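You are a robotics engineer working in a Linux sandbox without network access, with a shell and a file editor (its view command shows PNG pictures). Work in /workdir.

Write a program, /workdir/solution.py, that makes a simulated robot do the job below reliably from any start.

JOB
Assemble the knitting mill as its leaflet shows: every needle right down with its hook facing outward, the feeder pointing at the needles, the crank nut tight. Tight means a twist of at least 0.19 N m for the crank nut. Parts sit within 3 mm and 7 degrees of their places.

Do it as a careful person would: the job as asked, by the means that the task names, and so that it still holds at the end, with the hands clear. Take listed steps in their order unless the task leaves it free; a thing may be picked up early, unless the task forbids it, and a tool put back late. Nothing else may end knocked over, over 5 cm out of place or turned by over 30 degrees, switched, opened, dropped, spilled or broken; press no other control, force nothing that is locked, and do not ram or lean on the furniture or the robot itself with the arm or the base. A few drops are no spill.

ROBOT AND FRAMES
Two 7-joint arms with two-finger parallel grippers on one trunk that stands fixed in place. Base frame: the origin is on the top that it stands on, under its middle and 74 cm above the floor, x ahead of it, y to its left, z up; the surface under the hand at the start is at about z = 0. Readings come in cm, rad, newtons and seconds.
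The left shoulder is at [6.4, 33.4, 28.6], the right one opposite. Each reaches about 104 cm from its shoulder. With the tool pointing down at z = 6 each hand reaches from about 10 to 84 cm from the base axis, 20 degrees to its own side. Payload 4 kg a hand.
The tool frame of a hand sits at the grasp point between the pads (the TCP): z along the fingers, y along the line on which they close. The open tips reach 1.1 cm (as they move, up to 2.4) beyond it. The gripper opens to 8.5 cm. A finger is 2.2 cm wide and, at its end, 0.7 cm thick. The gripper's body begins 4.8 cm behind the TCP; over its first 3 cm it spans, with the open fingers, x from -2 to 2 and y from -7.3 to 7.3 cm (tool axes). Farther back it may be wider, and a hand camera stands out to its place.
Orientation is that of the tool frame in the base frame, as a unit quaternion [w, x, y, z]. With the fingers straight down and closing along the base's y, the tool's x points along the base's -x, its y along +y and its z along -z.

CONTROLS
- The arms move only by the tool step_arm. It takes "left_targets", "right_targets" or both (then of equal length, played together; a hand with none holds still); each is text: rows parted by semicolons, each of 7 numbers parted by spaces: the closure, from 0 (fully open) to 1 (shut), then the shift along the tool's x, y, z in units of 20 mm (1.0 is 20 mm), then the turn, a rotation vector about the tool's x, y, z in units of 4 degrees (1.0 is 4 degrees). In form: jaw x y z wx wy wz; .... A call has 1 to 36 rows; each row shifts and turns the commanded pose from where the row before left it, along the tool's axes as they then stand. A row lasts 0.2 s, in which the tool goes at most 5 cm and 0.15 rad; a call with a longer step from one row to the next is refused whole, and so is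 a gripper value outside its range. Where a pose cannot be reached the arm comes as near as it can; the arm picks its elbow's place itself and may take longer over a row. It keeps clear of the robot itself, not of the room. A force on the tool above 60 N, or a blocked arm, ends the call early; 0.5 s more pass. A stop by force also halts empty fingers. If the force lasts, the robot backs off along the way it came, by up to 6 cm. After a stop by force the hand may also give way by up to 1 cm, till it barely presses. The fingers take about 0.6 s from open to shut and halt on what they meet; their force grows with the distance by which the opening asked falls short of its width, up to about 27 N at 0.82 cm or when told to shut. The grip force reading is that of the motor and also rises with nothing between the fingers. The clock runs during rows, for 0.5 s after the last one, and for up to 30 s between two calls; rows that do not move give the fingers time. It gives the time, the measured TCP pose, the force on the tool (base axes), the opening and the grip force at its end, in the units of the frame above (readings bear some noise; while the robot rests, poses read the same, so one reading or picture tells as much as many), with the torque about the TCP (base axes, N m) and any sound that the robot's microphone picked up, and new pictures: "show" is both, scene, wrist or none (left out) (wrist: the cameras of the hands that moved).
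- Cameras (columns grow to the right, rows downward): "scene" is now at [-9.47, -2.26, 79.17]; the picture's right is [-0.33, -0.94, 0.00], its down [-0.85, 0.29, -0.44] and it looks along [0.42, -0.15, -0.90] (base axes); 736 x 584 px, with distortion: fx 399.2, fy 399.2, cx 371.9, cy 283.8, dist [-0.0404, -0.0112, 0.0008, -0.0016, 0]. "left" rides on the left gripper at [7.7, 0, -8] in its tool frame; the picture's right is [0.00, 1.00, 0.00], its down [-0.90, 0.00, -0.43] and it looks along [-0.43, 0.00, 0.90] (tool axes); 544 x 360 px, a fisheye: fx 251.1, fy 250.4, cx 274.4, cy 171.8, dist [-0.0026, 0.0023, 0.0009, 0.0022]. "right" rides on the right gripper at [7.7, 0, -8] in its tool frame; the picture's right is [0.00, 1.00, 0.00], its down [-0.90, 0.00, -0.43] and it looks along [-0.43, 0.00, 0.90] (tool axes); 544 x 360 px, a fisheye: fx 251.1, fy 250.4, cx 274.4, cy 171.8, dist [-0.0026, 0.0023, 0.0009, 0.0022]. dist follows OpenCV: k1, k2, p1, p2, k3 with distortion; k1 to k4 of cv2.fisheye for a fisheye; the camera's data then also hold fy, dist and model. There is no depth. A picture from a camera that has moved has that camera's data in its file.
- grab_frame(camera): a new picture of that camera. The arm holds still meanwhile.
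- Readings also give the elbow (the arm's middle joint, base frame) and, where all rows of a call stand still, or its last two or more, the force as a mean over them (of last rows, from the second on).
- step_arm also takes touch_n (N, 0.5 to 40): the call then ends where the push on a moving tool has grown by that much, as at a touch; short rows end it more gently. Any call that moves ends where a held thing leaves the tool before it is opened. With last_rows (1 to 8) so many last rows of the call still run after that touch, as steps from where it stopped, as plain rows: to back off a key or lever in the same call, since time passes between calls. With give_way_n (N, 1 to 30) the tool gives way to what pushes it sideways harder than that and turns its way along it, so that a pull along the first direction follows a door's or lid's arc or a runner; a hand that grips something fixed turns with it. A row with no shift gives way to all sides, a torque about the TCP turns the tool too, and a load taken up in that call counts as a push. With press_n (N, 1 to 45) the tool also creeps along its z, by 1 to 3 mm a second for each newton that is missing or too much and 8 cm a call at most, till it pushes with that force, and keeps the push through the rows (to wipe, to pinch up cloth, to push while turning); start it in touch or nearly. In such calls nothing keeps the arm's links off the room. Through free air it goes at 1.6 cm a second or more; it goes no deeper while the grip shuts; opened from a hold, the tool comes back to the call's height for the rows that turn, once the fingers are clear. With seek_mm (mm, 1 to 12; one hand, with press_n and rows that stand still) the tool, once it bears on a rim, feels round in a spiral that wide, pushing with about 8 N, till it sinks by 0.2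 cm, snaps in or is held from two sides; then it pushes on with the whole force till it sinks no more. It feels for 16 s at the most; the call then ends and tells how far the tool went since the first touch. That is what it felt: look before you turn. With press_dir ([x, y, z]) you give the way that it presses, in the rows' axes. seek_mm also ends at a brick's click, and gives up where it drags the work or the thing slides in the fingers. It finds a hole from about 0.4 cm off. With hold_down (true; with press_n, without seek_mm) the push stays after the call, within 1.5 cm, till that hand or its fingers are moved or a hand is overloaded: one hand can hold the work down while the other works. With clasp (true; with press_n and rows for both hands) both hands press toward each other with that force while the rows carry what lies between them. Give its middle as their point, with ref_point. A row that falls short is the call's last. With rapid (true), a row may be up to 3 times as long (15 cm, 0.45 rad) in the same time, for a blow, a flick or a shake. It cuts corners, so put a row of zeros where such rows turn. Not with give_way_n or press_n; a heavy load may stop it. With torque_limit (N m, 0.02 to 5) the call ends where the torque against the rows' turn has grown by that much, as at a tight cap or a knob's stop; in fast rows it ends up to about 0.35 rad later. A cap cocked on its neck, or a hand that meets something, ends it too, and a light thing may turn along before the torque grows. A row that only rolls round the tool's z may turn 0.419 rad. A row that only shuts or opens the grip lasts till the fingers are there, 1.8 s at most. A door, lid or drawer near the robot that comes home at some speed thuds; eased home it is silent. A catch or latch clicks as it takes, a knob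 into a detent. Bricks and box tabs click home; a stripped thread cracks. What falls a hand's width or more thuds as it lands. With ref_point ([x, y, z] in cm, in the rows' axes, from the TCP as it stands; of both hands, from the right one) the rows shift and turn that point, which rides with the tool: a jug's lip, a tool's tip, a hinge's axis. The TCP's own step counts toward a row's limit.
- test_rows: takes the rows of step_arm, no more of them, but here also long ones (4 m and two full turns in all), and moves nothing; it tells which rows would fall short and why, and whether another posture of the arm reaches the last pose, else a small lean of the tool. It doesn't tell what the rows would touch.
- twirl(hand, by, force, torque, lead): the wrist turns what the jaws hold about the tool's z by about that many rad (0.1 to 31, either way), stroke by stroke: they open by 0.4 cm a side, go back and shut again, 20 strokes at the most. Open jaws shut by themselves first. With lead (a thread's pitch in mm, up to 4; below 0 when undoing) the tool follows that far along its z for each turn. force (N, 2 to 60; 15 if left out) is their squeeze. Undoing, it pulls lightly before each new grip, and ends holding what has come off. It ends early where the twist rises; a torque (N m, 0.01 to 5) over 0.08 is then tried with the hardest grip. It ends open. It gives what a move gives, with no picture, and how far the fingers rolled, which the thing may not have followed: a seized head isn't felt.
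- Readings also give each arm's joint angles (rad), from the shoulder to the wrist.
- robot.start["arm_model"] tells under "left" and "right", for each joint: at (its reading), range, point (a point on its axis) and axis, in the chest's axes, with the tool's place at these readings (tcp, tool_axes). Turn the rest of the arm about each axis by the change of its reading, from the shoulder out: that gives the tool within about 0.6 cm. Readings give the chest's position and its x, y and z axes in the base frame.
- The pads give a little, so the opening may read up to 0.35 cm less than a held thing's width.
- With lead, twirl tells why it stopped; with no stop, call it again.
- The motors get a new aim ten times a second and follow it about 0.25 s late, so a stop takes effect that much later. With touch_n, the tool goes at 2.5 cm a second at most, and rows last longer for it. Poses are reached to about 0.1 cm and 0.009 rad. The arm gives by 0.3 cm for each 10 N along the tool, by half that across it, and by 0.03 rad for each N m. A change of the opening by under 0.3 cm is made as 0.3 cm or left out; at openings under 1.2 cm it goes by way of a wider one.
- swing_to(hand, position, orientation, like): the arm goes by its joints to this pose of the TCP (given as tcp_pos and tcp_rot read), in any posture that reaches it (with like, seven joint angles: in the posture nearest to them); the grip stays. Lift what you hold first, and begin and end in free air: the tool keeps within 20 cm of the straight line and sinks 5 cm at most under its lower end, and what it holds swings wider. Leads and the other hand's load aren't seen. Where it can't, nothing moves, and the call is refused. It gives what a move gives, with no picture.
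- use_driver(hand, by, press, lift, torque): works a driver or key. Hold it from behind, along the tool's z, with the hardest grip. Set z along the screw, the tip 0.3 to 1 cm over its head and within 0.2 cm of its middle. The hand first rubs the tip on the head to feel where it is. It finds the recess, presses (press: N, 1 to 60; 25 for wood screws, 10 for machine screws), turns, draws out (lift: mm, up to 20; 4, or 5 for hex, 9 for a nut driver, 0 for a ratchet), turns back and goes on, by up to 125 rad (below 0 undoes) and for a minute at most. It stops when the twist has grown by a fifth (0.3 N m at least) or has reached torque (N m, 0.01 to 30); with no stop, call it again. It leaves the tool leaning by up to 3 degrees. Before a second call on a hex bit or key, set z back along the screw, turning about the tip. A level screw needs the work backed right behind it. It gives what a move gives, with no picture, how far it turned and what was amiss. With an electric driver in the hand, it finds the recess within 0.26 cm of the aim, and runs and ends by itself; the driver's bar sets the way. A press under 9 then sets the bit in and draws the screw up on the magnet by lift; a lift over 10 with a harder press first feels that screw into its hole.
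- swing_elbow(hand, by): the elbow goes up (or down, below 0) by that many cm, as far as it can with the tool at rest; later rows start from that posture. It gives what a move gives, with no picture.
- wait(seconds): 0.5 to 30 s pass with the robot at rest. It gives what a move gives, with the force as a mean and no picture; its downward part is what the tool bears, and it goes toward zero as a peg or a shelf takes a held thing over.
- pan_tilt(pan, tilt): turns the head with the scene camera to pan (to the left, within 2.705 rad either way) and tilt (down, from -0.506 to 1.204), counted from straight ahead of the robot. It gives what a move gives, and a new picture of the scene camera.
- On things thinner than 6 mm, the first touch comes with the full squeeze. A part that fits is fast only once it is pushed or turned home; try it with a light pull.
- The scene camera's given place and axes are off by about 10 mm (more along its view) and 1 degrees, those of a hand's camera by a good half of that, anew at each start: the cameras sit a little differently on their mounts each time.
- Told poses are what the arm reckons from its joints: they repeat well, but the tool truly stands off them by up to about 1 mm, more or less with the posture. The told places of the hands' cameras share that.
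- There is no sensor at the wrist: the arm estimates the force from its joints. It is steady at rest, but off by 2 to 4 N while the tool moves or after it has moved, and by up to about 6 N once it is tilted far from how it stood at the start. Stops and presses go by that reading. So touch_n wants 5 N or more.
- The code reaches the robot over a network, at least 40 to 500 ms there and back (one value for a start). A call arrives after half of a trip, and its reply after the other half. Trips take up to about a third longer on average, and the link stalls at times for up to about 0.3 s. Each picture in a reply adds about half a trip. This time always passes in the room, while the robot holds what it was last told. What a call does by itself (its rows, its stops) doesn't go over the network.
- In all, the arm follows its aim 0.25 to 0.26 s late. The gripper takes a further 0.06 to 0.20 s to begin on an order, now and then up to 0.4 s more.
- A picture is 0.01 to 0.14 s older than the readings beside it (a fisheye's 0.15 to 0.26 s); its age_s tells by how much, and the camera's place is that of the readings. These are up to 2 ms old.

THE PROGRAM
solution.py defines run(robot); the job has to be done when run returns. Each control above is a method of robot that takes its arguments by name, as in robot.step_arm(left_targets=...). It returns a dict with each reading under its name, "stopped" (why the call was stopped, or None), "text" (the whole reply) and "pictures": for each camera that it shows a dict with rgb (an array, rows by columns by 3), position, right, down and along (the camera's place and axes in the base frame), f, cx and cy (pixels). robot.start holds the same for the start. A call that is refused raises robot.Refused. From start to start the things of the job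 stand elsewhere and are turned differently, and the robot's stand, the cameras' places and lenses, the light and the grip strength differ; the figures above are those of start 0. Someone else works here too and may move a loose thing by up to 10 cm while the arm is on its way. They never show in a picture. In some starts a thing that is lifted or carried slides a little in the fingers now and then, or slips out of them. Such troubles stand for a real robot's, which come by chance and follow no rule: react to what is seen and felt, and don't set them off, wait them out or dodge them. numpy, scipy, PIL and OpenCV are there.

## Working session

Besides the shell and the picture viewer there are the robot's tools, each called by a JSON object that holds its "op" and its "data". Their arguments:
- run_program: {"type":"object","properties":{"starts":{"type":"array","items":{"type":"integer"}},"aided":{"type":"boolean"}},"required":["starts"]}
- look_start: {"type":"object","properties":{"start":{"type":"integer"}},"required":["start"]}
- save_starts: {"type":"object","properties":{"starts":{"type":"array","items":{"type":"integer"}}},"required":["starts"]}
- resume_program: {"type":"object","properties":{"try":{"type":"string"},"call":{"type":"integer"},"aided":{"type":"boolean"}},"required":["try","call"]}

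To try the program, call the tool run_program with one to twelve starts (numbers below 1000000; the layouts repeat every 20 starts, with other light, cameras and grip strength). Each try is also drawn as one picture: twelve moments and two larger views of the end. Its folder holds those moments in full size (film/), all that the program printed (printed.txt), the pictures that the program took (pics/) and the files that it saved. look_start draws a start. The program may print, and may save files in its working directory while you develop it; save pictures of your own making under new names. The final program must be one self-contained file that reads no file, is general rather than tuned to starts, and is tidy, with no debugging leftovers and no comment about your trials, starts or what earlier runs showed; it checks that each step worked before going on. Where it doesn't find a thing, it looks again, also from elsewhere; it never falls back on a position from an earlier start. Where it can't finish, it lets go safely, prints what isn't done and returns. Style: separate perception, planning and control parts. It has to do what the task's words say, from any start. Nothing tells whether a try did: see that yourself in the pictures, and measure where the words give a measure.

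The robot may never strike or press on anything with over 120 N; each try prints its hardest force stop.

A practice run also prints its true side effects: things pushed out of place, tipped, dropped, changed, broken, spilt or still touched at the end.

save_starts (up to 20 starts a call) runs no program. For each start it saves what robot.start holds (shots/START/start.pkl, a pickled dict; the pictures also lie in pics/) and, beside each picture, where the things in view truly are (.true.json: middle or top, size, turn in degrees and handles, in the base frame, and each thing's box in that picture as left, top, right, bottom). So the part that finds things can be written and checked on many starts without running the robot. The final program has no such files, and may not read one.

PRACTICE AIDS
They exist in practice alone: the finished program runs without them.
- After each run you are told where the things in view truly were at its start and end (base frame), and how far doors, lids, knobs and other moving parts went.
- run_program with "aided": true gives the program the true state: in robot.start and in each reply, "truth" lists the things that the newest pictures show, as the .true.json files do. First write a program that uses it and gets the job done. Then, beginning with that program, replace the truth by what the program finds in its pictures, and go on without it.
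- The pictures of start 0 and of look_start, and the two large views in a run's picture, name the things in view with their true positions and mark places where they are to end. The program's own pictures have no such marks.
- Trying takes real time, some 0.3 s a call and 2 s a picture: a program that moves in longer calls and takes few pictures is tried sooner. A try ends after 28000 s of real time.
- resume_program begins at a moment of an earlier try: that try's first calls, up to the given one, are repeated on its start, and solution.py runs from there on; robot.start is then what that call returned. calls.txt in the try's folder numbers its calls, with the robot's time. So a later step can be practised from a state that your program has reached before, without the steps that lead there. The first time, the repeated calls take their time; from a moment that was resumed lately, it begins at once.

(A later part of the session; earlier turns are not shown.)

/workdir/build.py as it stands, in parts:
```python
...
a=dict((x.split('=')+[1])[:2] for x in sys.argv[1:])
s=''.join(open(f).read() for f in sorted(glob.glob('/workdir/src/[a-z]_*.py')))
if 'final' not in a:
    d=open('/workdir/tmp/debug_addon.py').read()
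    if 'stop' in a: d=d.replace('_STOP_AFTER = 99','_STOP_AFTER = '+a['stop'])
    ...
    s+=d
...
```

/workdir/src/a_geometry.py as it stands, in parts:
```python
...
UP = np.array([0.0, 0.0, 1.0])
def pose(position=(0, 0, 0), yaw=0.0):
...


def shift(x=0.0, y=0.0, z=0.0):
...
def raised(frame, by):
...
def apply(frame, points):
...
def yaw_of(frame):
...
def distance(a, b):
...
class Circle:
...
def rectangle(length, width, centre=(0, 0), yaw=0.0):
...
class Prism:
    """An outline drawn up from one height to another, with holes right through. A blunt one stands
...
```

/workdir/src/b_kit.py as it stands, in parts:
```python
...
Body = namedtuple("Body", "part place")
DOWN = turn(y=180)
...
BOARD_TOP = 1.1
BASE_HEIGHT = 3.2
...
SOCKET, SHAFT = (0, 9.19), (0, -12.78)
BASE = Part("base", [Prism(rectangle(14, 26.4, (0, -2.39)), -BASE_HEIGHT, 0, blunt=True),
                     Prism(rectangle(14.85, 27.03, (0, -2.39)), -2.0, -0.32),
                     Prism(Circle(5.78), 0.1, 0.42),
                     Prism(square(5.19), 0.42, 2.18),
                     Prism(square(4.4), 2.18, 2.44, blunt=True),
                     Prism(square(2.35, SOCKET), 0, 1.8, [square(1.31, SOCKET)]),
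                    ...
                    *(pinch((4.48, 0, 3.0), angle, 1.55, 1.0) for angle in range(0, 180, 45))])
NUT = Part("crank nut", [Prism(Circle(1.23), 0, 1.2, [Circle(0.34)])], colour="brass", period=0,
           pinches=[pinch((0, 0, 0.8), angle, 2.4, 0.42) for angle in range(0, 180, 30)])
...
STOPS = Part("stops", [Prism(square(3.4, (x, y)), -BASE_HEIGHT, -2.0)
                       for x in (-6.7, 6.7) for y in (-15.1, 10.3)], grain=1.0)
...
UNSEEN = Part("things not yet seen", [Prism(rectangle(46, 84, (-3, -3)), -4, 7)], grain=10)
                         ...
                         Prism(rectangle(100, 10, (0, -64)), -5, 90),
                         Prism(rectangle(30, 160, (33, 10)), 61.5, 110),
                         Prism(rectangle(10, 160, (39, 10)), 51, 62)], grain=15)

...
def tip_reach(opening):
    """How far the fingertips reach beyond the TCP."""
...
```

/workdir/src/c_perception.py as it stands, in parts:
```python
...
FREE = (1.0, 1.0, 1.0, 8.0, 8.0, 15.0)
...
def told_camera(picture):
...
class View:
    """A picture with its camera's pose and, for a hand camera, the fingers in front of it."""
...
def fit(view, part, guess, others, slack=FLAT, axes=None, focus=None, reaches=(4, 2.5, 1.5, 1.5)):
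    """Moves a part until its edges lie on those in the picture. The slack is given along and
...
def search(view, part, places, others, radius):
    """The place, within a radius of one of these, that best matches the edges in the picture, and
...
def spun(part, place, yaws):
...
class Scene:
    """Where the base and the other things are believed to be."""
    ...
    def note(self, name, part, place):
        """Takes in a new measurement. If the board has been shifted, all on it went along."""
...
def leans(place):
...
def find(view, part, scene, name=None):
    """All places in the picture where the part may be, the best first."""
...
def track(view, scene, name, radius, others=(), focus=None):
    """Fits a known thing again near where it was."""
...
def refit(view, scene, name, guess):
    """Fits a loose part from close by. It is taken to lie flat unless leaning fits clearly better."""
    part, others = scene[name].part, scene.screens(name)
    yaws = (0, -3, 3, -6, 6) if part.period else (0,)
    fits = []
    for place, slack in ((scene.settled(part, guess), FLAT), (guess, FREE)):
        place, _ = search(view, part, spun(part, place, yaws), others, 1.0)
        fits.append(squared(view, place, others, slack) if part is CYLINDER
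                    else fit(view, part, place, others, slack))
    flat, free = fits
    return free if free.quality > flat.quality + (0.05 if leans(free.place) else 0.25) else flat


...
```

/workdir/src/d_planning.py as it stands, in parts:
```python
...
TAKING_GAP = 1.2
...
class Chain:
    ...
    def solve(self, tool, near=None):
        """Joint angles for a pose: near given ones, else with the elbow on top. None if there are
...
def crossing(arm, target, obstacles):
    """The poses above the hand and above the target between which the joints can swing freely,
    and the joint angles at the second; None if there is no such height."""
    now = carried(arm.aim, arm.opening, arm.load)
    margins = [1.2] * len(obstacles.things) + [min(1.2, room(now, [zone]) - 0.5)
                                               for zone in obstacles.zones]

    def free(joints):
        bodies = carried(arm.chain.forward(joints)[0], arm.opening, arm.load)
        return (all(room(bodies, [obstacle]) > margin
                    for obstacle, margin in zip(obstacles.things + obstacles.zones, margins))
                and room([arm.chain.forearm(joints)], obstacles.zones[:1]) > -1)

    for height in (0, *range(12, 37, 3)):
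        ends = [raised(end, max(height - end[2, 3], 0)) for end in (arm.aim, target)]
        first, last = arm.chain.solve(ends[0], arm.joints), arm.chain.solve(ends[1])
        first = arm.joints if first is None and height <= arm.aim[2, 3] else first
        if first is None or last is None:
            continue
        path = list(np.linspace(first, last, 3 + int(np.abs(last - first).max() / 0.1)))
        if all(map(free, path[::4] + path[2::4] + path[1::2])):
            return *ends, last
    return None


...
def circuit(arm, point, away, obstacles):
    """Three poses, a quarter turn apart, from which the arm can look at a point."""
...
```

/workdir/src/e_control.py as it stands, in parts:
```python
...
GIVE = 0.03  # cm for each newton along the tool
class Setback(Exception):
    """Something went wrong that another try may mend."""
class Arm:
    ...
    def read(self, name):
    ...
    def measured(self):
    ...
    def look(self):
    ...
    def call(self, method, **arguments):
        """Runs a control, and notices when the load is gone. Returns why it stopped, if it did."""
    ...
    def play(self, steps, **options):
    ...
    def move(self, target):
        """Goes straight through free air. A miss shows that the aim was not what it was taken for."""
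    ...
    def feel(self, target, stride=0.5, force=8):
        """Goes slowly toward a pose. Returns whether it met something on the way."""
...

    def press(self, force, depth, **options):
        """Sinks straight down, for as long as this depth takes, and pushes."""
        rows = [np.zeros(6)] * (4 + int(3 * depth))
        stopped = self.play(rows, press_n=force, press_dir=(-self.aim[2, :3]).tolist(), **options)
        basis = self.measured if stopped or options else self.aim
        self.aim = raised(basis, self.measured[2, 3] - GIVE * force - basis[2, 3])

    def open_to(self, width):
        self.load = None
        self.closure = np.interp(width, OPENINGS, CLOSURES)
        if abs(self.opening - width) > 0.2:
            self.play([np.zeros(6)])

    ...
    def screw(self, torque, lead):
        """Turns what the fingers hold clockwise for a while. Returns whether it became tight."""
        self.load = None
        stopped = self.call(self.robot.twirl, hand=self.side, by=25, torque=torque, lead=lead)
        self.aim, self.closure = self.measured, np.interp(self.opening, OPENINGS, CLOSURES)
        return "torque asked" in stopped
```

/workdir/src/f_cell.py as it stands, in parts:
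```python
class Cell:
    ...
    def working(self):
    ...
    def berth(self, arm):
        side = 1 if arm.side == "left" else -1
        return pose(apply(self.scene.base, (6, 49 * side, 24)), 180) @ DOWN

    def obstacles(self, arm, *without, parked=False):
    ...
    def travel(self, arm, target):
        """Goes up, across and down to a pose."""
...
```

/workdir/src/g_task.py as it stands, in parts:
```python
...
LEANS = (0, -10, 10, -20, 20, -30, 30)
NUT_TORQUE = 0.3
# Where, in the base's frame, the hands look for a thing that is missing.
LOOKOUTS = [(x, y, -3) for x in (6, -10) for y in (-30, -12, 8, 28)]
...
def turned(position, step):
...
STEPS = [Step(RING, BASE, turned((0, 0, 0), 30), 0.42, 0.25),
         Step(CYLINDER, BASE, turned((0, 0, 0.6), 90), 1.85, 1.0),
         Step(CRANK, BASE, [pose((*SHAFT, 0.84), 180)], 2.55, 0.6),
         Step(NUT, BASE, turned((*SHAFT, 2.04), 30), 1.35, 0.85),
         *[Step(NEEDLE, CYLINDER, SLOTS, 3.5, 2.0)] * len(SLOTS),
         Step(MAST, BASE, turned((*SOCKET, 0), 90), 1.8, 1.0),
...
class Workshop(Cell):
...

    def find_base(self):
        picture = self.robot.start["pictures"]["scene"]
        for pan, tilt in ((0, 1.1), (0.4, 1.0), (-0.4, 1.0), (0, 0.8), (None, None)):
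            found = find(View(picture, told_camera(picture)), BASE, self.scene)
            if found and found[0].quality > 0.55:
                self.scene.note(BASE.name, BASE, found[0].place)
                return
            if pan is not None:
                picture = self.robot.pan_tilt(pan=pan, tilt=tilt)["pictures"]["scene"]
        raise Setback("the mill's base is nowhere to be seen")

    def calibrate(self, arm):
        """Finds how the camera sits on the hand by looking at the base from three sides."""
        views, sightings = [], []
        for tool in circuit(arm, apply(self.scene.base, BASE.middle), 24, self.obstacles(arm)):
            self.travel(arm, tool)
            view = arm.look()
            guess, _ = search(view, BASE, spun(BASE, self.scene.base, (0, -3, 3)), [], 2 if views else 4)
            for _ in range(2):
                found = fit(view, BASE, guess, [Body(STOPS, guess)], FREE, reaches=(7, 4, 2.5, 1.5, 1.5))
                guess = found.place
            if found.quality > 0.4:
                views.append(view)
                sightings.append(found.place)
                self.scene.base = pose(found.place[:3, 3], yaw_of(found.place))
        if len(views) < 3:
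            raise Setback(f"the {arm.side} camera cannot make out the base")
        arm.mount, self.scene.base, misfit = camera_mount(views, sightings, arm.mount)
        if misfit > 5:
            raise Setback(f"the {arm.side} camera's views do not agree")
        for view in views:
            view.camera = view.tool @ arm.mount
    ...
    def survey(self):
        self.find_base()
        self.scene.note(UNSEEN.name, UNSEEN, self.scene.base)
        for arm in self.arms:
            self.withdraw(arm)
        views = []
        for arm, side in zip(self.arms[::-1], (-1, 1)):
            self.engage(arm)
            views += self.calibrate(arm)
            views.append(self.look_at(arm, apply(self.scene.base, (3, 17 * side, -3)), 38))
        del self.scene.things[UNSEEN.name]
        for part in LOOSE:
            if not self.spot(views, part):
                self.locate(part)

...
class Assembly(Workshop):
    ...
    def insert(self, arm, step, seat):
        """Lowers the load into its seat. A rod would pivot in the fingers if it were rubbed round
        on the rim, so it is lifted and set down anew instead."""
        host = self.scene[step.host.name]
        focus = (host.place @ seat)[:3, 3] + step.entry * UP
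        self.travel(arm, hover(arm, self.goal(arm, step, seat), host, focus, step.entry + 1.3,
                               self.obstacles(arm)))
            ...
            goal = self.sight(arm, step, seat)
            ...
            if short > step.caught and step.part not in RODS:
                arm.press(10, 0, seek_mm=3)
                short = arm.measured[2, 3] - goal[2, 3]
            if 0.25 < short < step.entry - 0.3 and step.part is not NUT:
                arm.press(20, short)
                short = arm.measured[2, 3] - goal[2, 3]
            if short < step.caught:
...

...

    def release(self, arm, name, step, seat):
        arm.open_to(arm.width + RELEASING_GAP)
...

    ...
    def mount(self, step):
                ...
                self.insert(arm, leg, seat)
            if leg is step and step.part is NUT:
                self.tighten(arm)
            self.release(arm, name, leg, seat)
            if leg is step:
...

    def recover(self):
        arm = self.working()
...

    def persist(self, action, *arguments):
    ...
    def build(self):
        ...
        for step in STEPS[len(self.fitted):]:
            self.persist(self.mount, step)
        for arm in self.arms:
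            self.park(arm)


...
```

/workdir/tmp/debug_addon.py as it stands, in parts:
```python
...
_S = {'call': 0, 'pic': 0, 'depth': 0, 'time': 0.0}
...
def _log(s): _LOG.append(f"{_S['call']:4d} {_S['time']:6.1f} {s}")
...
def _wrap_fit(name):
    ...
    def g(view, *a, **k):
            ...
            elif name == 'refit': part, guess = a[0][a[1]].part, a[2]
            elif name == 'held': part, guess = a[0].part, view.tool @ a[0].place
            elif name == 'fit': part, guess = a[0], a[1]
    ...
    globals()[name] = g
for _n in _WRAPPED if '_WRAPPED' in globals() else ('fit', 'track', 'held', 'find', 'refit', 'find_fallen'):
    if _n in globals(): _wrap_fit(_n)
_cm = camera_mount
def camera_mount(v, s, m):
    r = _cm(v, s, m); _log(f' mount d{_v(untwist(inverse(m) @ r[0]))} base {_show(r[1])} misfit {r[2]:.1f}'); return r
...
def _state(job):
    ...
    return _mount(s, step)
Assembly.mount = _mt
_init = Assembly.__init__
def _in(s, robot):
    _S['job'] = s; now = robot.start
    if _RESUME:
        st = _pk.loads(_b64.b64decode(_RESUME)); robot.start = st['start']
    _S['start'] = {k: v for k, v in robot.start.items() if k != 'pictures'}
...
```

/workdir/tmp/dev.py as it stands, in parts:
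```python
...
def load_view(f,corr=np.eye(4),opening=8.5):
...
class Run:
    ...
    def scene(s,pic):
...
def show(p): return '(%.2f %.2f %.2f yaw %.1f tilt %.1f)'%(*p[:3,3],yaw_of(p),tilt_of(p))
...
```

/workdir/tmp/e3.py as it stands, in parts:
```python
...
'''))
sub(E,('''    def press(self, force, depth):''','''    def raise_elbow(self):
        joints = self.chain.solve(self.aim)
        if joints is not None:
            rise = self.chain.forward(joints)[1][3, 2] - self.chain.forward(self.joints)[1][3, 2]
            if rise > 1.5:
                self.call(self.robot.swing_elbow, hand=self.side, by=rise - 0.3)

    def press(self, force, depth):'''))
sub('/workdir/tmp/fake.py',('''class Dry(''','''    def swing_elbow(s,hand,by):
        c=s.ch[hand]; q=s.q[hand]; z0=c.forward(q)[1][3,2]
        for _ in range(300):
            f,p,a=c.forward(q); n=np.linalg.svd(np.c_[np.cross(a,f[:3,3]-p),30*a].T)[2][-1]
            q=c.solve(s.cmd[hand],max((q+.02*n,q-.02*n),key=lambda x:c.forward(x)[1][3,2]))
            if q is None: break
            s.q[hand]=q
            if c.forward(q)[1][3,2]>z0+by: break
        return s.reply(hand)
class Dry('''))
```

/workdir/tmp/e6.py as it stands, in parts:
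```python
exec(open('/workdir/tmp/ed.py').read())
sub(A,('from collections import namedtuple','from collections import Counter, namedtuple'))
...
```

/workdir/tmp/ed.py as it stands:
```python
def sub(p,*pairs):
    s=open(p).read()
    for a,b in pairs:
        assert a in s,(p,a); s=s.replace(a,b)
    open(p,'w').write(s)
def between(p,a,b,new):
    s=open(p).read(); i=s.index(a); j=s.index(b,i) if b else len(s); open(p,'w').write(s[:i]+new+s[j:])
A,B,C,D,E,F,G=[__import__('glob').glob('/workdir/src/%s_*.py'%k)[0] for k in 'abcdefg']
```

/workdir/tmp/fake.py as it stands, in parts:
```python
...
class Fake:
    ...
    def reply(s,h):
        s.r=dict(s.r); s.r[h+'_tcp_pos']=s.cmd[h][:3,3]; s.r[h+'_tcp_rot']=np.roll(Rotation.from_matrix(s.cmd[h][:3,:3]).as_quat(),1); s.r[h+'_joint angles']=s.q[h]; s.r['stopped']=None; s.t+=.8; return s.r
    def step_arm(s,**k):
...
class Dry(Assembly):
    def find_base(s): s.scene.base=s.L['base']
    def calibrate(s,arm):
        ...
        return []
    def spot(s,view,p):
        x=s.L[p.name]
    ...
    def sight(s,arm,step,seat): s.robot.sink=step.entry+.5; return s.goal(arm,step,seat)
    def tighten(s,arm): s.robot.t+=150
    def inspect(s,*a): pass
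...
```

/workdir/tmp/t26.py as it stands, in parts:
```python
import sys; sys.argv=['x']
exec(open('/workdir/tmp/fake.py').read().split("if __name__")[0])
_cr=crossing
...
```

```bash
cd /workdir && cat > tmp/e7.py <<'EOF'
exec(open('/workdir/tmp/ed.py').read())
sub(B,('Circle(1.23), 0, 1.2','Circle(1.25), 0, 1.2'),
('''                         Prism(rectangle(30, 160, (33, 10)), 61.5, 110),
''','''                         Prism(rectangle(30, 160, (33, 10)), 63.5, 110),
                         Prism(rectangle(20, 160, (32, 10)), 61, 64),
'''))
sub(C,('''    return free if free.quality > flat.quality + (0.05 if leans(free.place) else 0.25) else flat''',
'''    differs = leans(free.place) or distance(free.place, flat.place) > 0.6
    return free if differs and free.quality > flat.quality + 0.05 else flat'''),
('''def camera_mount(''','''def sight_base(view, guess):
    """Fits the base in the picture of a camera that is only roughly known."""
    starts = [search(view, BASE, spun(BASE, raised(guess, rise), (0, -3, 3)), [], 3.5)[0]
              for rise in (0, -1, 1)]
    fits = []
    for place in starts:
        for _ in range(2):
            found = fit(view, BASE, place, [Body(STOPS, place)], FREE, reaches=(7, 4, 2.5, 1.5, 1.5))
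            place = found.place
        fits.append(found)
    return max(fits, key=merit)


def camera_mount('''))
sub(D,('''    for height in (0, *range(12, 37, 3)):
        ends = [raised(end, max(height - end[2, 3], 0)) for end in (arm.aim, target)]
        first, last = arm.chain.solve(ends[0], arm.joints), arm.chain.solve(ends[1])
        first = arm.joints if first is None and height <= arm.aim[2, 3] else first
''','''    for band in [(height, np.inf) for height in (0, *range(12, 37, 3))] + [(21, 21)]:
        ends = [raised(end, np.clip(end[2, 3], *band) - end[2, 3]) for end in (arm.aim, target)]
        first, last = arm.chain.solve(ends[0], arm.joints), arm.chain.solve(ends[1])
        first = arm.joints if first is None and distance(ends[0], arm.aim) < 0.1 else first
'''))
between(E,'    def press(','    def open_to(','''    def press(self, force, depth):
        """Sinks straight down, by about this depth, until it pushes with the force."""
        for _ in range(3):
            before = self.measured[2, 3]
            self.push(force, 5 + int(4 * depth))
            if self.read("force")[2] > force - 4 or before - self.measured[2, 3] < 0.1:
                return
            depth = 1

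    def push(self, force, rows, **options):
        stopped = self.play([np.zeros(6)] * rows, press_n=force,
                            press_dir=(-self.aim[2, :3]).tolist(), **options)
        basis = self.measured if stopped else self.aim
        self.aim = raised(basis, self.measured[2, 3] - GIVE * self.read("force")[2] - basis[2, 3])

    def seek(self):
        """Feels round on a rim for the hole."""
        self.push(10, 4, seek_mm=3)

''')
sub(E,('''        self.load = None
        stopped = self.call(self.robot.twirl, hand=self.side, by=25, torque=torque, lead=lead)''','''        stopped = self.call(self.robot.twirl, hand=self.side, by=9, torque=torque, lead=lead)'''),
('''"""Turns what the fingers hold clockwise for a while. Returns whether it became tight."""''','''"""Turns what is between the fingers clockwise for a while. Returns whether it is tight."""'''),
('''        return "torque asked" in stopped''','''        if "nothing" in stopped:
            raise Setback("the fingers lost the nut")
        return "torque asked" in stopped'''))
sub(F,('(6, 49 * side, 24)','(6, 49 * side, 21)'))
between(G,'    def find_base(','    def spot(','''    def find_base(self):
        """Finds the base with the head. That camera's place is off mostly along its view."""
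        picture = self.robot.start["pictures"]["scene"]
        for pan, tilt in ((0, 1.1), (0.4, 1.0), (-0.4, 1.0), (0, 0.8), (None, None)):
            view = View(picture, told_camera(picture))
            found = find(view, BASE, self.scene)
            if found and found[0].quality > 0.55:
                place, along = found[0].place, view.camera[:3, 2]
                return pose(along * (BOARD_TOP + BASE_HEIGHT - place[2, 3]) / along[2]) @ place
            if pan is not None:
                picture = self.robot.pan_tilt(pan=pan, tilt=tilt)["pictures"]["scene"]
        raise Setback("the mill's base is nowhere to be seen")

    def calibrate(self, arm):
        """Finds how the camera sits on the hand by looking at the base from three sides."""
        views = []
        for tool in circuit(arm, apply(self.scene.base, BASE.middle), 24, self.obstacles(arm)):
            self.travel(arm, tool)
            views.append(arm.look())
        fits = [sight_base(view, self.scene.base) for view in views]
        if len(fits) < 3 or min(found.quality for found in fits) < 0.45:
            raise Setback(f"the {arm.side} camera cannot make out the base")
        mount, self.scene.base, misfit = camera_mount(views, [found.place for found in fits], arm.mount)
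        if misfit > 5:
            raise Setback(f"the {arm.side} camera's views do not agree")
        arm.mount = mount
        for view in views:
            view.camera = view.tool @ mount
        return views

''')
sub(G,('''        self.find_base()
        self.scene.note(UNSEEN.name''','''        if self.scene.base is None:
            self.scene.base = self.find_base()
        self.scene.note(UNSEEN.name'''),
('turned((*SHAFT, 2.04), 30), 1.35, 0.85)','turned((*SHAFT, 2.5), 30), 0.85, 0.4)'),
('''                arm.press(10, 0, seek_mm=3)
''','''                arm.seek()
'''),
(' and step.part is not NUT:\n                arm.press(20',':\n                arm.press(20'),
('''            if leg is step and step.part is NUT:
                self.tighten(arm)
''',''),
('''            self.persist(self.mount, step)
''','''            self.persist(self.mount, step)
            if step.part is NUT:
                self.persist(self.tighten)
'''))
between(G,'    def tighten(','    def release(','')
sub(G,('''    def recover(self):''','''    def tighten(self):
        """Screws the nut down with the hand that is above it. The fingertips are brought back to
        just above the crank between the rounds."""
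        arm, grip = self.working(), NUT.pinches[0]
        arm.open_to(grip.width + TAKING_GAP)
        nut = self.scene[NUT.name].place[:3, 3]
        base = track(arm.look(), self.scene, BASE.name, 0.5, focus=nut)
        seat = (base.place if base.quality > 0.35 else self.scene.base) @ NUT_SEAT
        tool = pose(seat[:3, 3] + (0.35 + tip_reach(grip.width)) * UP, yaw_of(arm.aim @ DOWN)) @ DOWN
        arm.move(raised(tool, 3))
        if arm.feel(tool):
            raise Setback("the fingers do not get round the crank nut")
        for _ in range(10):
            if arm.screw(NUT_TORQUE, NUT_PITCH):
                self.scene.note(NUT.name, NUT, seat)
                arm.move(raised(tool, 6))
                self.inspect(arm, NUT.name, STEPS[3], NUT_SEAT)
                return
            arm.move(pose([*arm.aim[:2, 3], tool[2, 3]]) @ pose(-tool[:3, 3]) @ tool)
        raise Setback("the crank nut does not become tight")

    def recover(self):'''),
('NUT_TORQUE = 0.3\n','NUT_SEAT, NUT_PITCH, NUT_TORQUE = shift(*SHAFT, 2.04), 1.0, 0.3\n'))
sub('/workdir/tmp/fake.py',("def find_base(s): s.scene.base=s.L['base']","def find_base(s): return s.L['base']"),("def tighten(s,arm)","def tighten(s)"),
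("s.r['stopped']=None;","s.r['stopped']=None; s.r[h+'_force']=[0,0,10];"))
sub('/workdir/tmp/debug_addon.py',("'find', 'refit',","'find', 'refit', 'sight_base',"),("            elif name == 'held'","            elif name == 'sight_base': part, guess = BASE, a[0]\n            elif name == 'held'"),
("Assembly.mount = _mt\n","""Assembly.mount = _mt
_rec = Assembly.recover
def _rc(s, *a):
    _CK[_S['call']] = _state(s); _log('== CHECKPOINT recover'); return _rec(s, *a)
Assembly.recover = _rc
"""))
EOF
python tmp/e7.py; (python tmp/fake.py 0 5 15 > tmp/fake0.txt 2>&1 &  python tmp/fake.py 13 17 8 > tmp/fake1.txt 2>&1; wait); cut -c1-200 tmp/fake[01].txt; cat > tmp/t27.py <<'EOF'
exec(open('/workdir/tmp/dev.py').read())
r=Run('018_start121'); v=load_view(r.dir+'/pics/000_scene.png'); p=find(v,BASE,Scene())[0].place; a=v.camera[:3,2]; p=pose(a*(4.3-p[2,3])/a[2])@p; print(show(p))
fs=sorted(f for f in glob.glob(r.dir+'/pics/*right.png'))[1:4]
for f in fs: t=time.time(); x=sight_base(load_view(f),p); print(x.quality,show(x.place),time.time()-t)
EOF
python tmp/t27.py; python build.py
```

```text
0 ok l0 l0 r0 r0 r20e r30 r20 r10e r20 r10 r0 r0 r0 r0 r0 r0 r0 r0 sim 852s cpu 15s 0 []
5 ok l0 l10 l0 l0 l0 l0 l0 l0 l0 l0 l0 r0 l0 l0 l0 l0 l0 l0 sim 862s cpu 14s 0 []
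15 ok l0 r0 r0 r0 r20e r20e r20 r10e r20 r10 r0 r0 r0 r0 r0 r0 r0 r0 sim 863s cpu 15s 0 []
13 ok l0 l20 r0 r0 r30e r30 r20e l0 l0 r10e l0 r10 r10 r0 r0 r0 l0 l0 sim 895s cpu 15s 0 []
17 ok l0 l10 r0 r0 r20e r20 r20 l0 r10 r0 r0 r0 r0 r0 r0 r0 l0 l0 sim 885s cpu 16s 0 []
8 ok l0 l10 l0 r0 r20 l0 r10 r0 r0 r0 r0 r0 r0 r0 r0 r0 l0 l0 sim 868s cpu 15s 0 []
(28.55 3.93 4.30 yaw -0.0 tilt 0.0)
0.9129464285714286 (27.48 3.86 3.83 yaw -0.3 tilt 0.6) 0.23597145080566406
0.970703125 (26.76 4.24 3.91 yaw -0.3 tilt 0.6) 0.2602541446685791
0.9302884615384616 (26.34 3.54 3.89 yaw -0.4 tilt 0.7) 0.22698616981506348
1737 lines
```

{"op": "run_program", "data": {"starts": [140,141,143,145,152]}}

```text
start 140: the program ran to its end; ended at 898 s after 369 calls; force stops 0; side effects: none; picture: runs/019_start140/film.png
truly, at the start (base frame, cm): cam ring middle [42.1, 17.2, 2.4], turned 105.0 degrees; needle cylinder middle [15.6, 12.1, 3.7], turned 112.0 degrees; mill needle middle [21.5, -34.9, 5.0], turned -90.0 degrees; mill needle middle [21.5, -39.9, 5.0], turned -90.0 degrees; mill needle middle [21.5, -44.9, 5.0], turned -90.0 degrees; mill needle middle [26.0, -34.9, 5.0], turned -90.0 degrees; mill needle middle [26.0, -39.9, 5.0], turned -90.0 degrees; mill needle middle [26.0, -44.9, 5.0], turned -90.0 degrees; mill needle middle [30.5, -34.9, 5.0], turned -90.0 degrees; mill needle middle [30.5, -39.9, 5.0], turned -90.0 degrees; mill needle middle [30.5, -44.9, 5.0], turned -90.0 degrees; mill needle middle [35.0, -34.9, 5.0], turned -90.0 degrees; mill needle middle [35.0, -39.9, 5.0], turned -90.0 degrees; mill needle middle [35.0, -44.9, 5.0], turned -90.0 degrees; feeder mast middle [46.0, -8.4, 6.0], turned -90.0 degrees; yarn feeder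 middle [43.9, -19.3, 1.7], turned -153.0 degrees
truly, at the end (base frame, cm): cam ring middle [32.0, -11.4, 5.6], turned 46.0 degrees; needle cylinder middle [32.1, -11.5, 7.7], turned 0.0 degrees; mill needle middle [32.0, -16.3, 10.9], turned -90.0 degrees; mill needle middle [34.4, -15.6, 10.9], turned -60.0 degrees; mill needle middle [36.2, -13.9, 10.9], turned -30.0 degrees; mill needle middle [29.6, -15.6, 10.9], turned -120.0 degrees; mill needle middle [36.9, -11.5, 10.9], turned 0.0 degrees; mill needle middle [29.7, -7.3, 10.9], turned 120.0 degrees; mill needle middle [27.9, -13.8, 10.9], turned -150.0 degrees; mill needle middle [36.2, -9.1, 10.9], turned 30.0 degrees; mill needle middle [34.5, -7.3, 10.9], turned 60.0 degrees; mill needle middle [32.1, -6.7, 10.9], turned 90.0 degrees; mill needle middle [27.3, -11.4, 10.9], turned 180.0 degrees; mill needle middle [27.9, -9.0, 10.9], turned 150.0 degrees; feeder mast middle [32.1, -2.2, 9.2], turned -90.0 degrees; yarn feeder middle [32.1, -3.3, 13.4], turned -89.0 degrees
Trying again: the crank nut is not where it was.
 369  898.4 END wall 1114s cpu 32s fitted 18 setbacks 1

start 141: the program ran to its end; ended at 253 s after 118 calls; force stops 0; side effects: none; picture: runs/019_start141/film.png
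truly, at the start (base frame, cm): cam ring middle [38.1, 34.7, 2.4], turned 57.0 degrees; needle cylinder middle [19.0, 32.3, 3.9], turned -17.0 degrees; mill needle middle [16.5, -19.9, 5.0], turned -90.0 degrees; mill needle middle [16.5, -24.9, 5.0], turned -90.0 degrees; mill needle middle [16.5, -29.9, 5.0], turned -90.0 degrees; mill needle middle [21.0, -19.9, 5.0], turned -90.0 degrees; mill needle middle [21.0, -24.9, 5.0], turned -90.0 degrees; mill needle middle [21.0, -29.9, 5.0], turned -90.0 degrees; mill needle middle [25.5, -19.9, 5.0], turned -90.0 degrees; mill needle middle [25.5, -24.9, 5.0], turned -90.0 degrees; mill needle middle [25.5, -29.9, 5.0], turned -90.0 degrees; mill needle middle [30.0, -19.9, 5.0], turned -90.0 degrees; mill needle middle [30.0, -24.9, 5.0], turned -90.0 degrees; mill needle middle [30.0, -29.9, 5.0], turned -90.0 degrees; feeder mast middle [41.0, 6.6, 6.0], turned -90.0 degrees; yarn feeder middle [41.0, -1.4, 1.7], turned -90.0 degrees
truly, at the end (base frame, cm): cam ring middle [27.0, 3.6, 5.6], turned -31.0 degrees; needle cylinder middle [27.0, 3.6, 7.7], turned -90.0 degrees; mill needle middle [16.5, -19.9, 5.0], turned -90.0 degrees; mill needle middle [16.5, -24.9, 5.0], turned -90.0 degrees; mill needle middle [16.5, -29.9, 5.0], turned -90.0 degrees; mill needle middle [21.0, -19.9, 5.0], turned -90.0 degrees; mill needle middle [21.0, -24.9, 5.0], turned -90.0 degrees; mill needle middle [21.0, -29.9, 5.0], turned -90.0 degrees; mill needle middle [25.5, -19.9, 5.0], turned -90.0 degrees; mill needle middle [25.5, -24.9, 5.0], turned -90.0 degrees; mill needle middle [25.5, -29.9, 5.0], turned -90.0 degrees; mill needle middle [30.0, -19.9, 5.0], turned -90.0 degrees; mill needle middle [30.0, -24.9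, 5.0], turned -90.0 degrees; mill needle middle [30.0, -29.9, 5.0], turned -90.0 degrees; feeder mast middle [41.0, 6.6, 6.0], turned -90.0 degrees; yarn feeder middle [41.0, -1.4, 1.7], turned -90.0 degrees
Trying again: the crank nut slipped out of the fingers.
Trying again: the crank nut is nowhere to be seen.
Trying again: the crank nut is nowhere to be seen.
ile "solution.py", line 1606, in persist
    raise Setback("three tries failed")
<run_path>.Setback: three tries failed

 118  252.2 END wall 253s cpu 25s fitted 3 setbacks 4

start 143: the program ran to its end; ended at 1171 s after 381 calls; force stops 0; side effects: none; picture: runs/019_start143/film.png
truly, at the start (base frame, cm): cam ring middle [41.5, 25.1, 2.4], turned -90.0 degrees; needle cylinder middle [25.7, 23.2, 3.9], turned 165.0 degrees; mill needle middle [21.5, -19.9, 5.0], turned -90.0 degrees; mill needle middle [21.5, -24.9, 5.0], turned -90.0 degrees; mill needle middle [21.5, -29.9, 5.0], turned -90.0 degrees; mill needle middle [26.0, -19.9, 5.0], turned -90.0 degrees; mill needle middle [26.0, -24.9, 5.0], turned -90.0 degrees; mill needle middle [26.0, -29.9, 5.0], turned -90.0 degrees; mill needle middle [30.5, -19.9, 5.0], turned -90.0 degrees; mill needle middle [30.5, -24.9, 5.0], turned -90.0 degrees; mill needle middle [30.5, -29.9, 5.0], turned -90.0 degrees; mill needle middle [35.0, -19.9, 5.0], turned -90.0 degrees; mill needle middle [35.0, -24.9, 5.0], turned -90.0 degrees; mill needle middle [35.0, -29.9, 5.0], turned -90.0 degrees; feeder mast middle [46.0, 6.6, 6.0], turned -90.0 degrees; yarn feeder middle [49.7, 4.5, 1.7], turned -94.0 degrees
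truly, at the end (base frame, cm): cam ring middle [32.0, 3.6, 5.6], turned -151.0 degrees; needle cylinder middle [32.0, 3.6, 7.7], turned 180.0 degrees; mill needle middle [34.4, -0.5, 10.9], turned -60.0 degrees; mill needle middle [29.6, -0.5, 10.9], turned -120.0 degrees; mill needle middle [32.0, -1.2, 10.9], turned -90.0 degrees; mill needle middle [36.8, 3.6, 10.9], turned 0.0 degrees; mill needle middle [36.2, 1.2, 10.9], turned -30.0 degrees; mill needle middle [27.9, 1.2, 10.9], turned -150.0 degrees; mill needle middle [27.9, 6.1, 10.9], turned 150.0 degrees; mill needle middle [34.4, 7.8, 10.9], turned 60.0 degrees; mill needle middle [36.2, 6.0, 10.9], turned 30.0 degrees; mill needle middle [29.6, 7.8, 10.9], turned 120.0 degrees; mill needle middle [32.0, 8.4, 10.9], turned 90.0 degrees; mill needle middle [27.2, 3.6, 10.9], turned 180.0 degrees; feeder mast middle [32.0, 12.8, 9.2], turned -90.0 degrees; yarn feeder middle [32.0, 11.7, 13.4], turned -90.0 degrees
Trying again: the right arm fell short of a pose.
the needle 3 does not sit in its place
 381 1170.8 END wall 1467s cpu 35s fitted 18 setbacks 1

start 145: the program ran to its end; ended at 464 s after 113 calls; force stops 0; side effects: none; picture: runs/019_start145/film.png
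truly, at the start (base frame, cm): cam ring middle [41.5, 40.1, 2.4], turned -90.0 degrees; needle cylinder middle [18.3, 45.0, 3.9], turned 29.0 degrees; mill needle middle [21.5, -4.9, 5.0], turned -90.0 degrees; mill needle middle [21.5, -9.9, 5.0], turned -90.0 degrees; mill needle middle [21.5, -14.9, 5.0], turned -90.0 degrees; mill needle middle [26.0, -4.9, 5.0], turned -90.0 degrees; mill needle middle [26.0, -9.9, 5.0], turned -90.0 degrees; mill needle middle [26.0, -14.9, 5.0], turned -90.0 degrees; mill needle middle [30.5, -4.9, 5.0], turned -90.0 degrees; mill needle middle [30.5, -9.9, 5.0], turned -90.0 degrees; mill needle middle [30.5, -14.9, 5.0], turned -90.0 degrees; mill needle middle [35.0, -4.9, 5.0], turned -90.0 degrees; mill needle middle [35.0, -9.9, 5.0], turned -90.0 degrees; mill needle middle [35.0, -14.9, 5.0], turned -90.0 degrees; feeder mast middle [46.0, 21.6, 6.0], turned -90.0 degrees; yarn feeder middle [46.0, 13.5, 1.7], turned -90.0 degrees
truly, at the end (base frame, cm): cam ring middle [31.9, 18.6, 5.6], turned -92.0 degrees; needle cylinder middle [32.0, 18.6, 7.7], turned 0.0 degrees; mill needle middle [21.5, -4.9, 5.0], turned -90.0 degrees; mill needle middle [21.5, -9.9, 5.0], turned -90.0 degrees; mill needle middle [21.5, -14.9, 5.0], turned -90.0 degrees; mill needle middle [26.0, -4.9, 5.0], turned -90.0 degrees; mill needle middle [26.0, -9.9, 5.0], turned -90.0 degrees; mill needle middle [26.0, -14.9, 5.0], turned -90.0 degrees; mill needle middle [30.5, -4.9, 5.0], turned -90.0 degrees; mill needle middle [30.5, -9.9, 5.0], turned -90.0 degrees; mill needle middle [30.5, -14.9, 5.0], turned -90.0 degrees; mill needle middle [35.0, -4.9, 5.0], turned -90.0 degrees; mill needle middle [35.0, -9.9, 5.0], turned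 -90.0 degrees; mill needle middle [35.0, -14.9, 5.0], turned -90.0 degrees; feeder mast middle [46.0, 21.6, 6.0], turned -90.0 degrees; yarn feeder middle [46.0, 13.5, 1.7], turned -90.0 degrees
the crank nut does not sit in its place
the crank nut does not sit in its place
Trying again: the needle 3 is not where it was.
eturn {**self.fixtures(), **self.things}[name]
           ~~~~~~~~~~~~~~~~~~~~~~~~~~~~~~~~~~^^^^^^
KeyError: 'needle 3'

 113  464.1 END wall 549s cpu 24s fitted 4 setbacks 1

start 152: the program ran to its end; ended at 980 s after 371 calls; force stops 0; side effects: none; picture: runs/019_start152/film.png
truly, at the start (base frame, cm): cam ring middle [38.4, 24.1, 2.4], turned -141.0 degrees; needle cylinder middle [16.2, 19.9, 3.8], turned -121.0 degrees; mill needle middle [21.5, -24.9, 5.0], turned -90.0 degrees; mill needle middle [21.5, -29.9, 5.0], turned -90.0 degrees; mill needle middle [21.5, -34.9, 5.0], turned -90.0 degrees; mill needle middle [26.0, -24.9, 5.0], turned -90.0 degrees; mill needle middle [26.0, -29.9, 5.0], turned -90.0 degrees; mill needle middle [26.0, -34.9, 5.0], turned -90.0 degrees; mill needle middle [30.5, -24.9, 5.0], turned -90.0 degrees; mill needle middle [30.5, -29.9, 5.0], turned -90.0 degrees; mill needle middle [30.5, -34.9, 5.0], turned -90.0 degrees; mill needle middle [35.0, -24.9, 5.0], turned -90.0 degrees; mill needle middle [35.0, -29.9, 5.0], turned -90.0 degrees; mill needle middle [35.0, -34.9, 5.0], turned -90.0 degrees; feeder mast middle [46.0, 1.6, 6.0], turned -90.0 degrees; yarn feeder middle [46.0, -6.5, 1.7], turned -90.0 degrees
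truly, at the end (base frame, cm): cam ring middle [32.0, -1.4, 5.6], turned 157.0 degrees; needle cylinder middle [32.0, -1.3, 7.7], turned 179.0 degrees; mill needle middle [27.8, -3.6, 10.9], turned -151.0 degrees; mill needle middle [29.5, -5.4, 10.9], turned -121.0 degrees; mill needle middle [31.9, -6.1, 10.9], turned -91.0 degrees; mill needle middle [27.2, -1.2, 10.9], turned 179.0 degrees; mill needle middle [36.1, -3.8, 10.9], turned -31.0 degrees; mill needle middle [34.3, -5.5, 10.9], turned -61.0 degrees; mill needle middle [27.9, 1.2, 10.9], turned 149.0 degrees; mill needle middle [34.4, 2.8, 10.9], turned 59.0 degrees; mill needle middle [36.2, 1.0, 10.9], turned 29.0 degrees; mill needle middle [29.7, 2.9, 10.9], turned 119.0 degrees; mill needle middle [36.8, -1.4, 10.9], turned -1.0 degrees; mill needle middle [32.0, 3.5, 10.9], turned 89.0 degrees; feeder mast middle [32.1, 7.9, 9.2], turned -90.0 degrees; yarn feeder middle [32.1, 6.8, 13.4], turned -90.0 degrees
Trying again: the right arm fell short of a pose.
Trying again: the fingers lost the nut.
the needle 11 does not sit in its place
 371  980.4 END wall 1264s cpu 32s fitted 18 setbacks 2
```

```bash
cd /workdir; for s in 143 152; do ./lg 019_start$s 0 999 all | grep -B5 "SETBACK" | cut -c1-140; echo; done; ./lg 019_start141 60 999 all | grep -B3 -A4 "slipped" | cut -c1-140; echo; ./lg 019_start145 75 999 all | grep -v "step_ .  \[" | cut -c1-140; for s in 140 143 152; do ./lg 019_start$s 0 400 all | awk '/CHECKPOINT step/{printf " %s:",$5} /press_n.: 10}/{printf "P"} /press_n.: 20}/{printf "H"} /seek/{printf "s"} /held/{printf "l"}'; echo; done
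```

```text
104 . twirl r {'by': 9, 'torque': .3} [31.88 -9.13 9.19] F[1 -1 1] op3.79  ['fingers rolled: 9.006']
105 . step_ r  [31.90 -9.04 9.21] F[1 -1 1] op3.79  
106 . twirl r {'by': 9, 'torque': .3} [31.97 -9.17 9.24] F[-0 -0 0] op3.79 the twist at the wrist rose to the torque asked for ['fingers rol
107 . step_ r  [31.99 -9.23 12.95] F[-0 -0 1] op3.79  
108 . step_ r  [32.04 -9.32 12.97] F[0 -0 2] op3.79  
108 SETBACK the right arm fell short of a pose

101 . twirl r {'by': 9, 'torque': .3} [31.95 -14.18 8.91] F[-0 1 -1] op3.77  ['fingers rolled: 9.006']
102 . step_ r  [31.97 -14.13 9.18] F[1 0 -1] op3.77  
103 . twirl r {'by': 9, 'torque': .3} [31.96 -14.12 9.17] F[-0 -0 -2] op3.79 the twist at the wrist rose to the torque asked for ['fingers r
104 . step_ r  [31.91 -14.21 13.63] F[1 -1 -2] op3.79  
105 . step_ r  [31.90 -14.23 13.64] F[1 -0 -1] op3.79  
105 SETBACK the right arm fell short of a pose
--
107 track p26 base q0.89 n215 (32.04 -1.34 4.30 y-.2 t0.0) d[-.01 -.02 0 0 0 -.24]
108 . step_ r  [31.92 -14.19 13.12] F[-0 0 -0] op3.51  
109 . step_ r  [31.90 -14.16 12.05] F[1 -0 -0] op3.51  
110 . step_ r {'touch_n': 8} [31.92 -14.24 9.08] F[-0 -0 -0] op3.51  
111 . twirl r {'by': 9, 'torque': .3} [32.45 -16.72 8.83] F[0 0 -0] op0.0 the grip shut on nothing ['fingers rolled: .716']
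111 SETBACK the fingers lost the nut

87 . step_ r  [41.18 -21.47 7.91] F[0 2 -0] op2.48  
88 . step_ r  [41.16 -21.45 15.08] F[1 -1 -1] op2.48  
89 . swing r  [33.10 -12.70 15.06] F[-2 1 -1] op0.0 stopped (right hand): the held thing left the tool; the commanded pose 
89 SETBACK the crank nut slipped out of the fingers
89 == CHECKPOINT recover
90 . step_ r  [33.10 -12.78 18.30] F[-0 0 -1] op0.0  
90 == CHECKPOINT step 3 crank nut
91 . step_ r  [33.15 -12.34 20.29] F[0 -1 -1] op0.0  

76 refit p21 crank nut q0.87 n46 (43.46 -8.33 1.10 y0.0 t0.0) d[-.19 .59 0 0 0 .01]
78 . step_ r {'touch_n': 8} [43.44 -8.34 3.92] F[-1 0 2] op3.65  
79 refit p22 crank nut q0.75 n75 (43.49 -8.23 1.10 y-.3 t0.0) d[.03 .10 0 0 0 -.34]
83 . swing r  [32.11 5.76 14.98] F[-0 -0 -0] op2.47  
84 . step_ r {'touch_n': 8} [32.11 5.76 11.72] F[0 1 0] op2.47  
85 held p23 crank nut q0.91 n55 (32.04 5.87 8.88 y30.0 t1.0) d[-.01 0 0 .02 -1.13 0]
85 track p23 base q0.70 n175 (32.05 18.38 4.30 y-.3 t0.0) d[-.06 -.24 0 0 0 -.17]
87 . step_ r {'press_n': 10} [32.05 5.52 10.57] F[-2 -1 10] op2.47  
88 . step_ r {'press_n': 10, 'seek_mm': 3} [31.96 5.85 9.71] F[-0 0 1] op2.47 stopped in row 4 (right hand): it sank and bears again, or is 
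91 fit p24 crank nut q0.87 n47 (32.02 5.71 7.23 y29.7 t1.3) d[.04 .10 .43 .74 1.03 -.02]
93 track p25 base q0.93 n91 (32.10 17.91 4.30 y-.3 t0.0) d[.05 -.47 0 0 0 -.04]
95 . step_ r {'touch_n': 8} [32.01 5.10 9.07] F[1 1 -0] op3.55  
96 . twirl r {'by': 9, 'torque': .3} [32.05 5.68 9.07] F[1 1 -0] op3.77  ['fingers rolled: 9.006']
98 . twirl r {'by': 9, 'torque': .3} [32.05 5.65 9.02] F[0 0 1] op3.72  ['fingers rolled: 9.006']
100 . twirl r {'by': 9, 'torque': .3} [32.03 5.69 9.15] F[0 1 -1] op3.65  ['fingers rolled: 9.006']
102 . twirl r {'by': 9, 'torque': .3} [32.03 5.69 8.99] F[1 0 0] op3.65  ['fingers rolled: 9.006']
104 . twirl r {'by': 9, 'torque': .3} [32.03 5.64 9.06] F[1 -1 -1] op3.72 the twist at the wrist rose to the torque asked for ['fingers roll
106 fit p26 crank nut q0.78 n46 (32.02 5.66 6.68 y-.3 t1.0) d[.04 .06 .34 .51 .89 -.01]
106 == CHECKPOINT step 4 needle
106 plan needle 3 left w0.6 lean0 at [21.3 -18.4 8.4] cam[1.0 -.0] to cyl [2 4] seat60
107 . swing r  [37.76 -30.63 25.31] F[1 2 -2] op3.72  
108 . swing l  [21.35 -18.40 24.00] F[1 0 -2] op2.83  
110 . step_ l {'touch_n': 8} [21.32 -18.43 14.45] F[0 -0 0] op2.83  
112 track p27 needle rack q0.42 n168 (26.50 -11.61 1.10 y89.8 t0.0) d[.12 .12 0 0 0 .34]
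112 fit p27 needle q0.27 n30 (31.50 -4.87 1.10 y179.9 t0.0) d[-.01 0 0 0 -.03 0]
112 SETBACK the needle 3 is not where it was
112 == CHECKPOINT recover
113 == CHECKPOINT step 4 needle
113 Traceback (most recent call last):
113 END wall 549s cpu 24s
 0:lP 1:lP 2:lP 3: 3:lPsl 4:lP 5:lP 6:lP 7:lP 8:lPH 9:lP 10:lP 11:lP 12:lP 13:lPlPlPlP 14:lP 15:lP 16:lP 17:lP
 0:lP 1:lP 2:lP 3:lPsl 4:lP 5:lPP 6:lPP 7:lP 8:lPH 9:lP 10:lP 11:lP 12:lP 13:lP 14:lP 15:lP 16:lPP 17:lP
 0:lP 1:lP 2:lP 3:lPsl 4:lP 5:lP 6:lP 7:lP 8:lP 9:lP 10:lP 11:lPlP 12:lPH 13:lPH 14:lP 15:lPH 16:lP 17:lP
```

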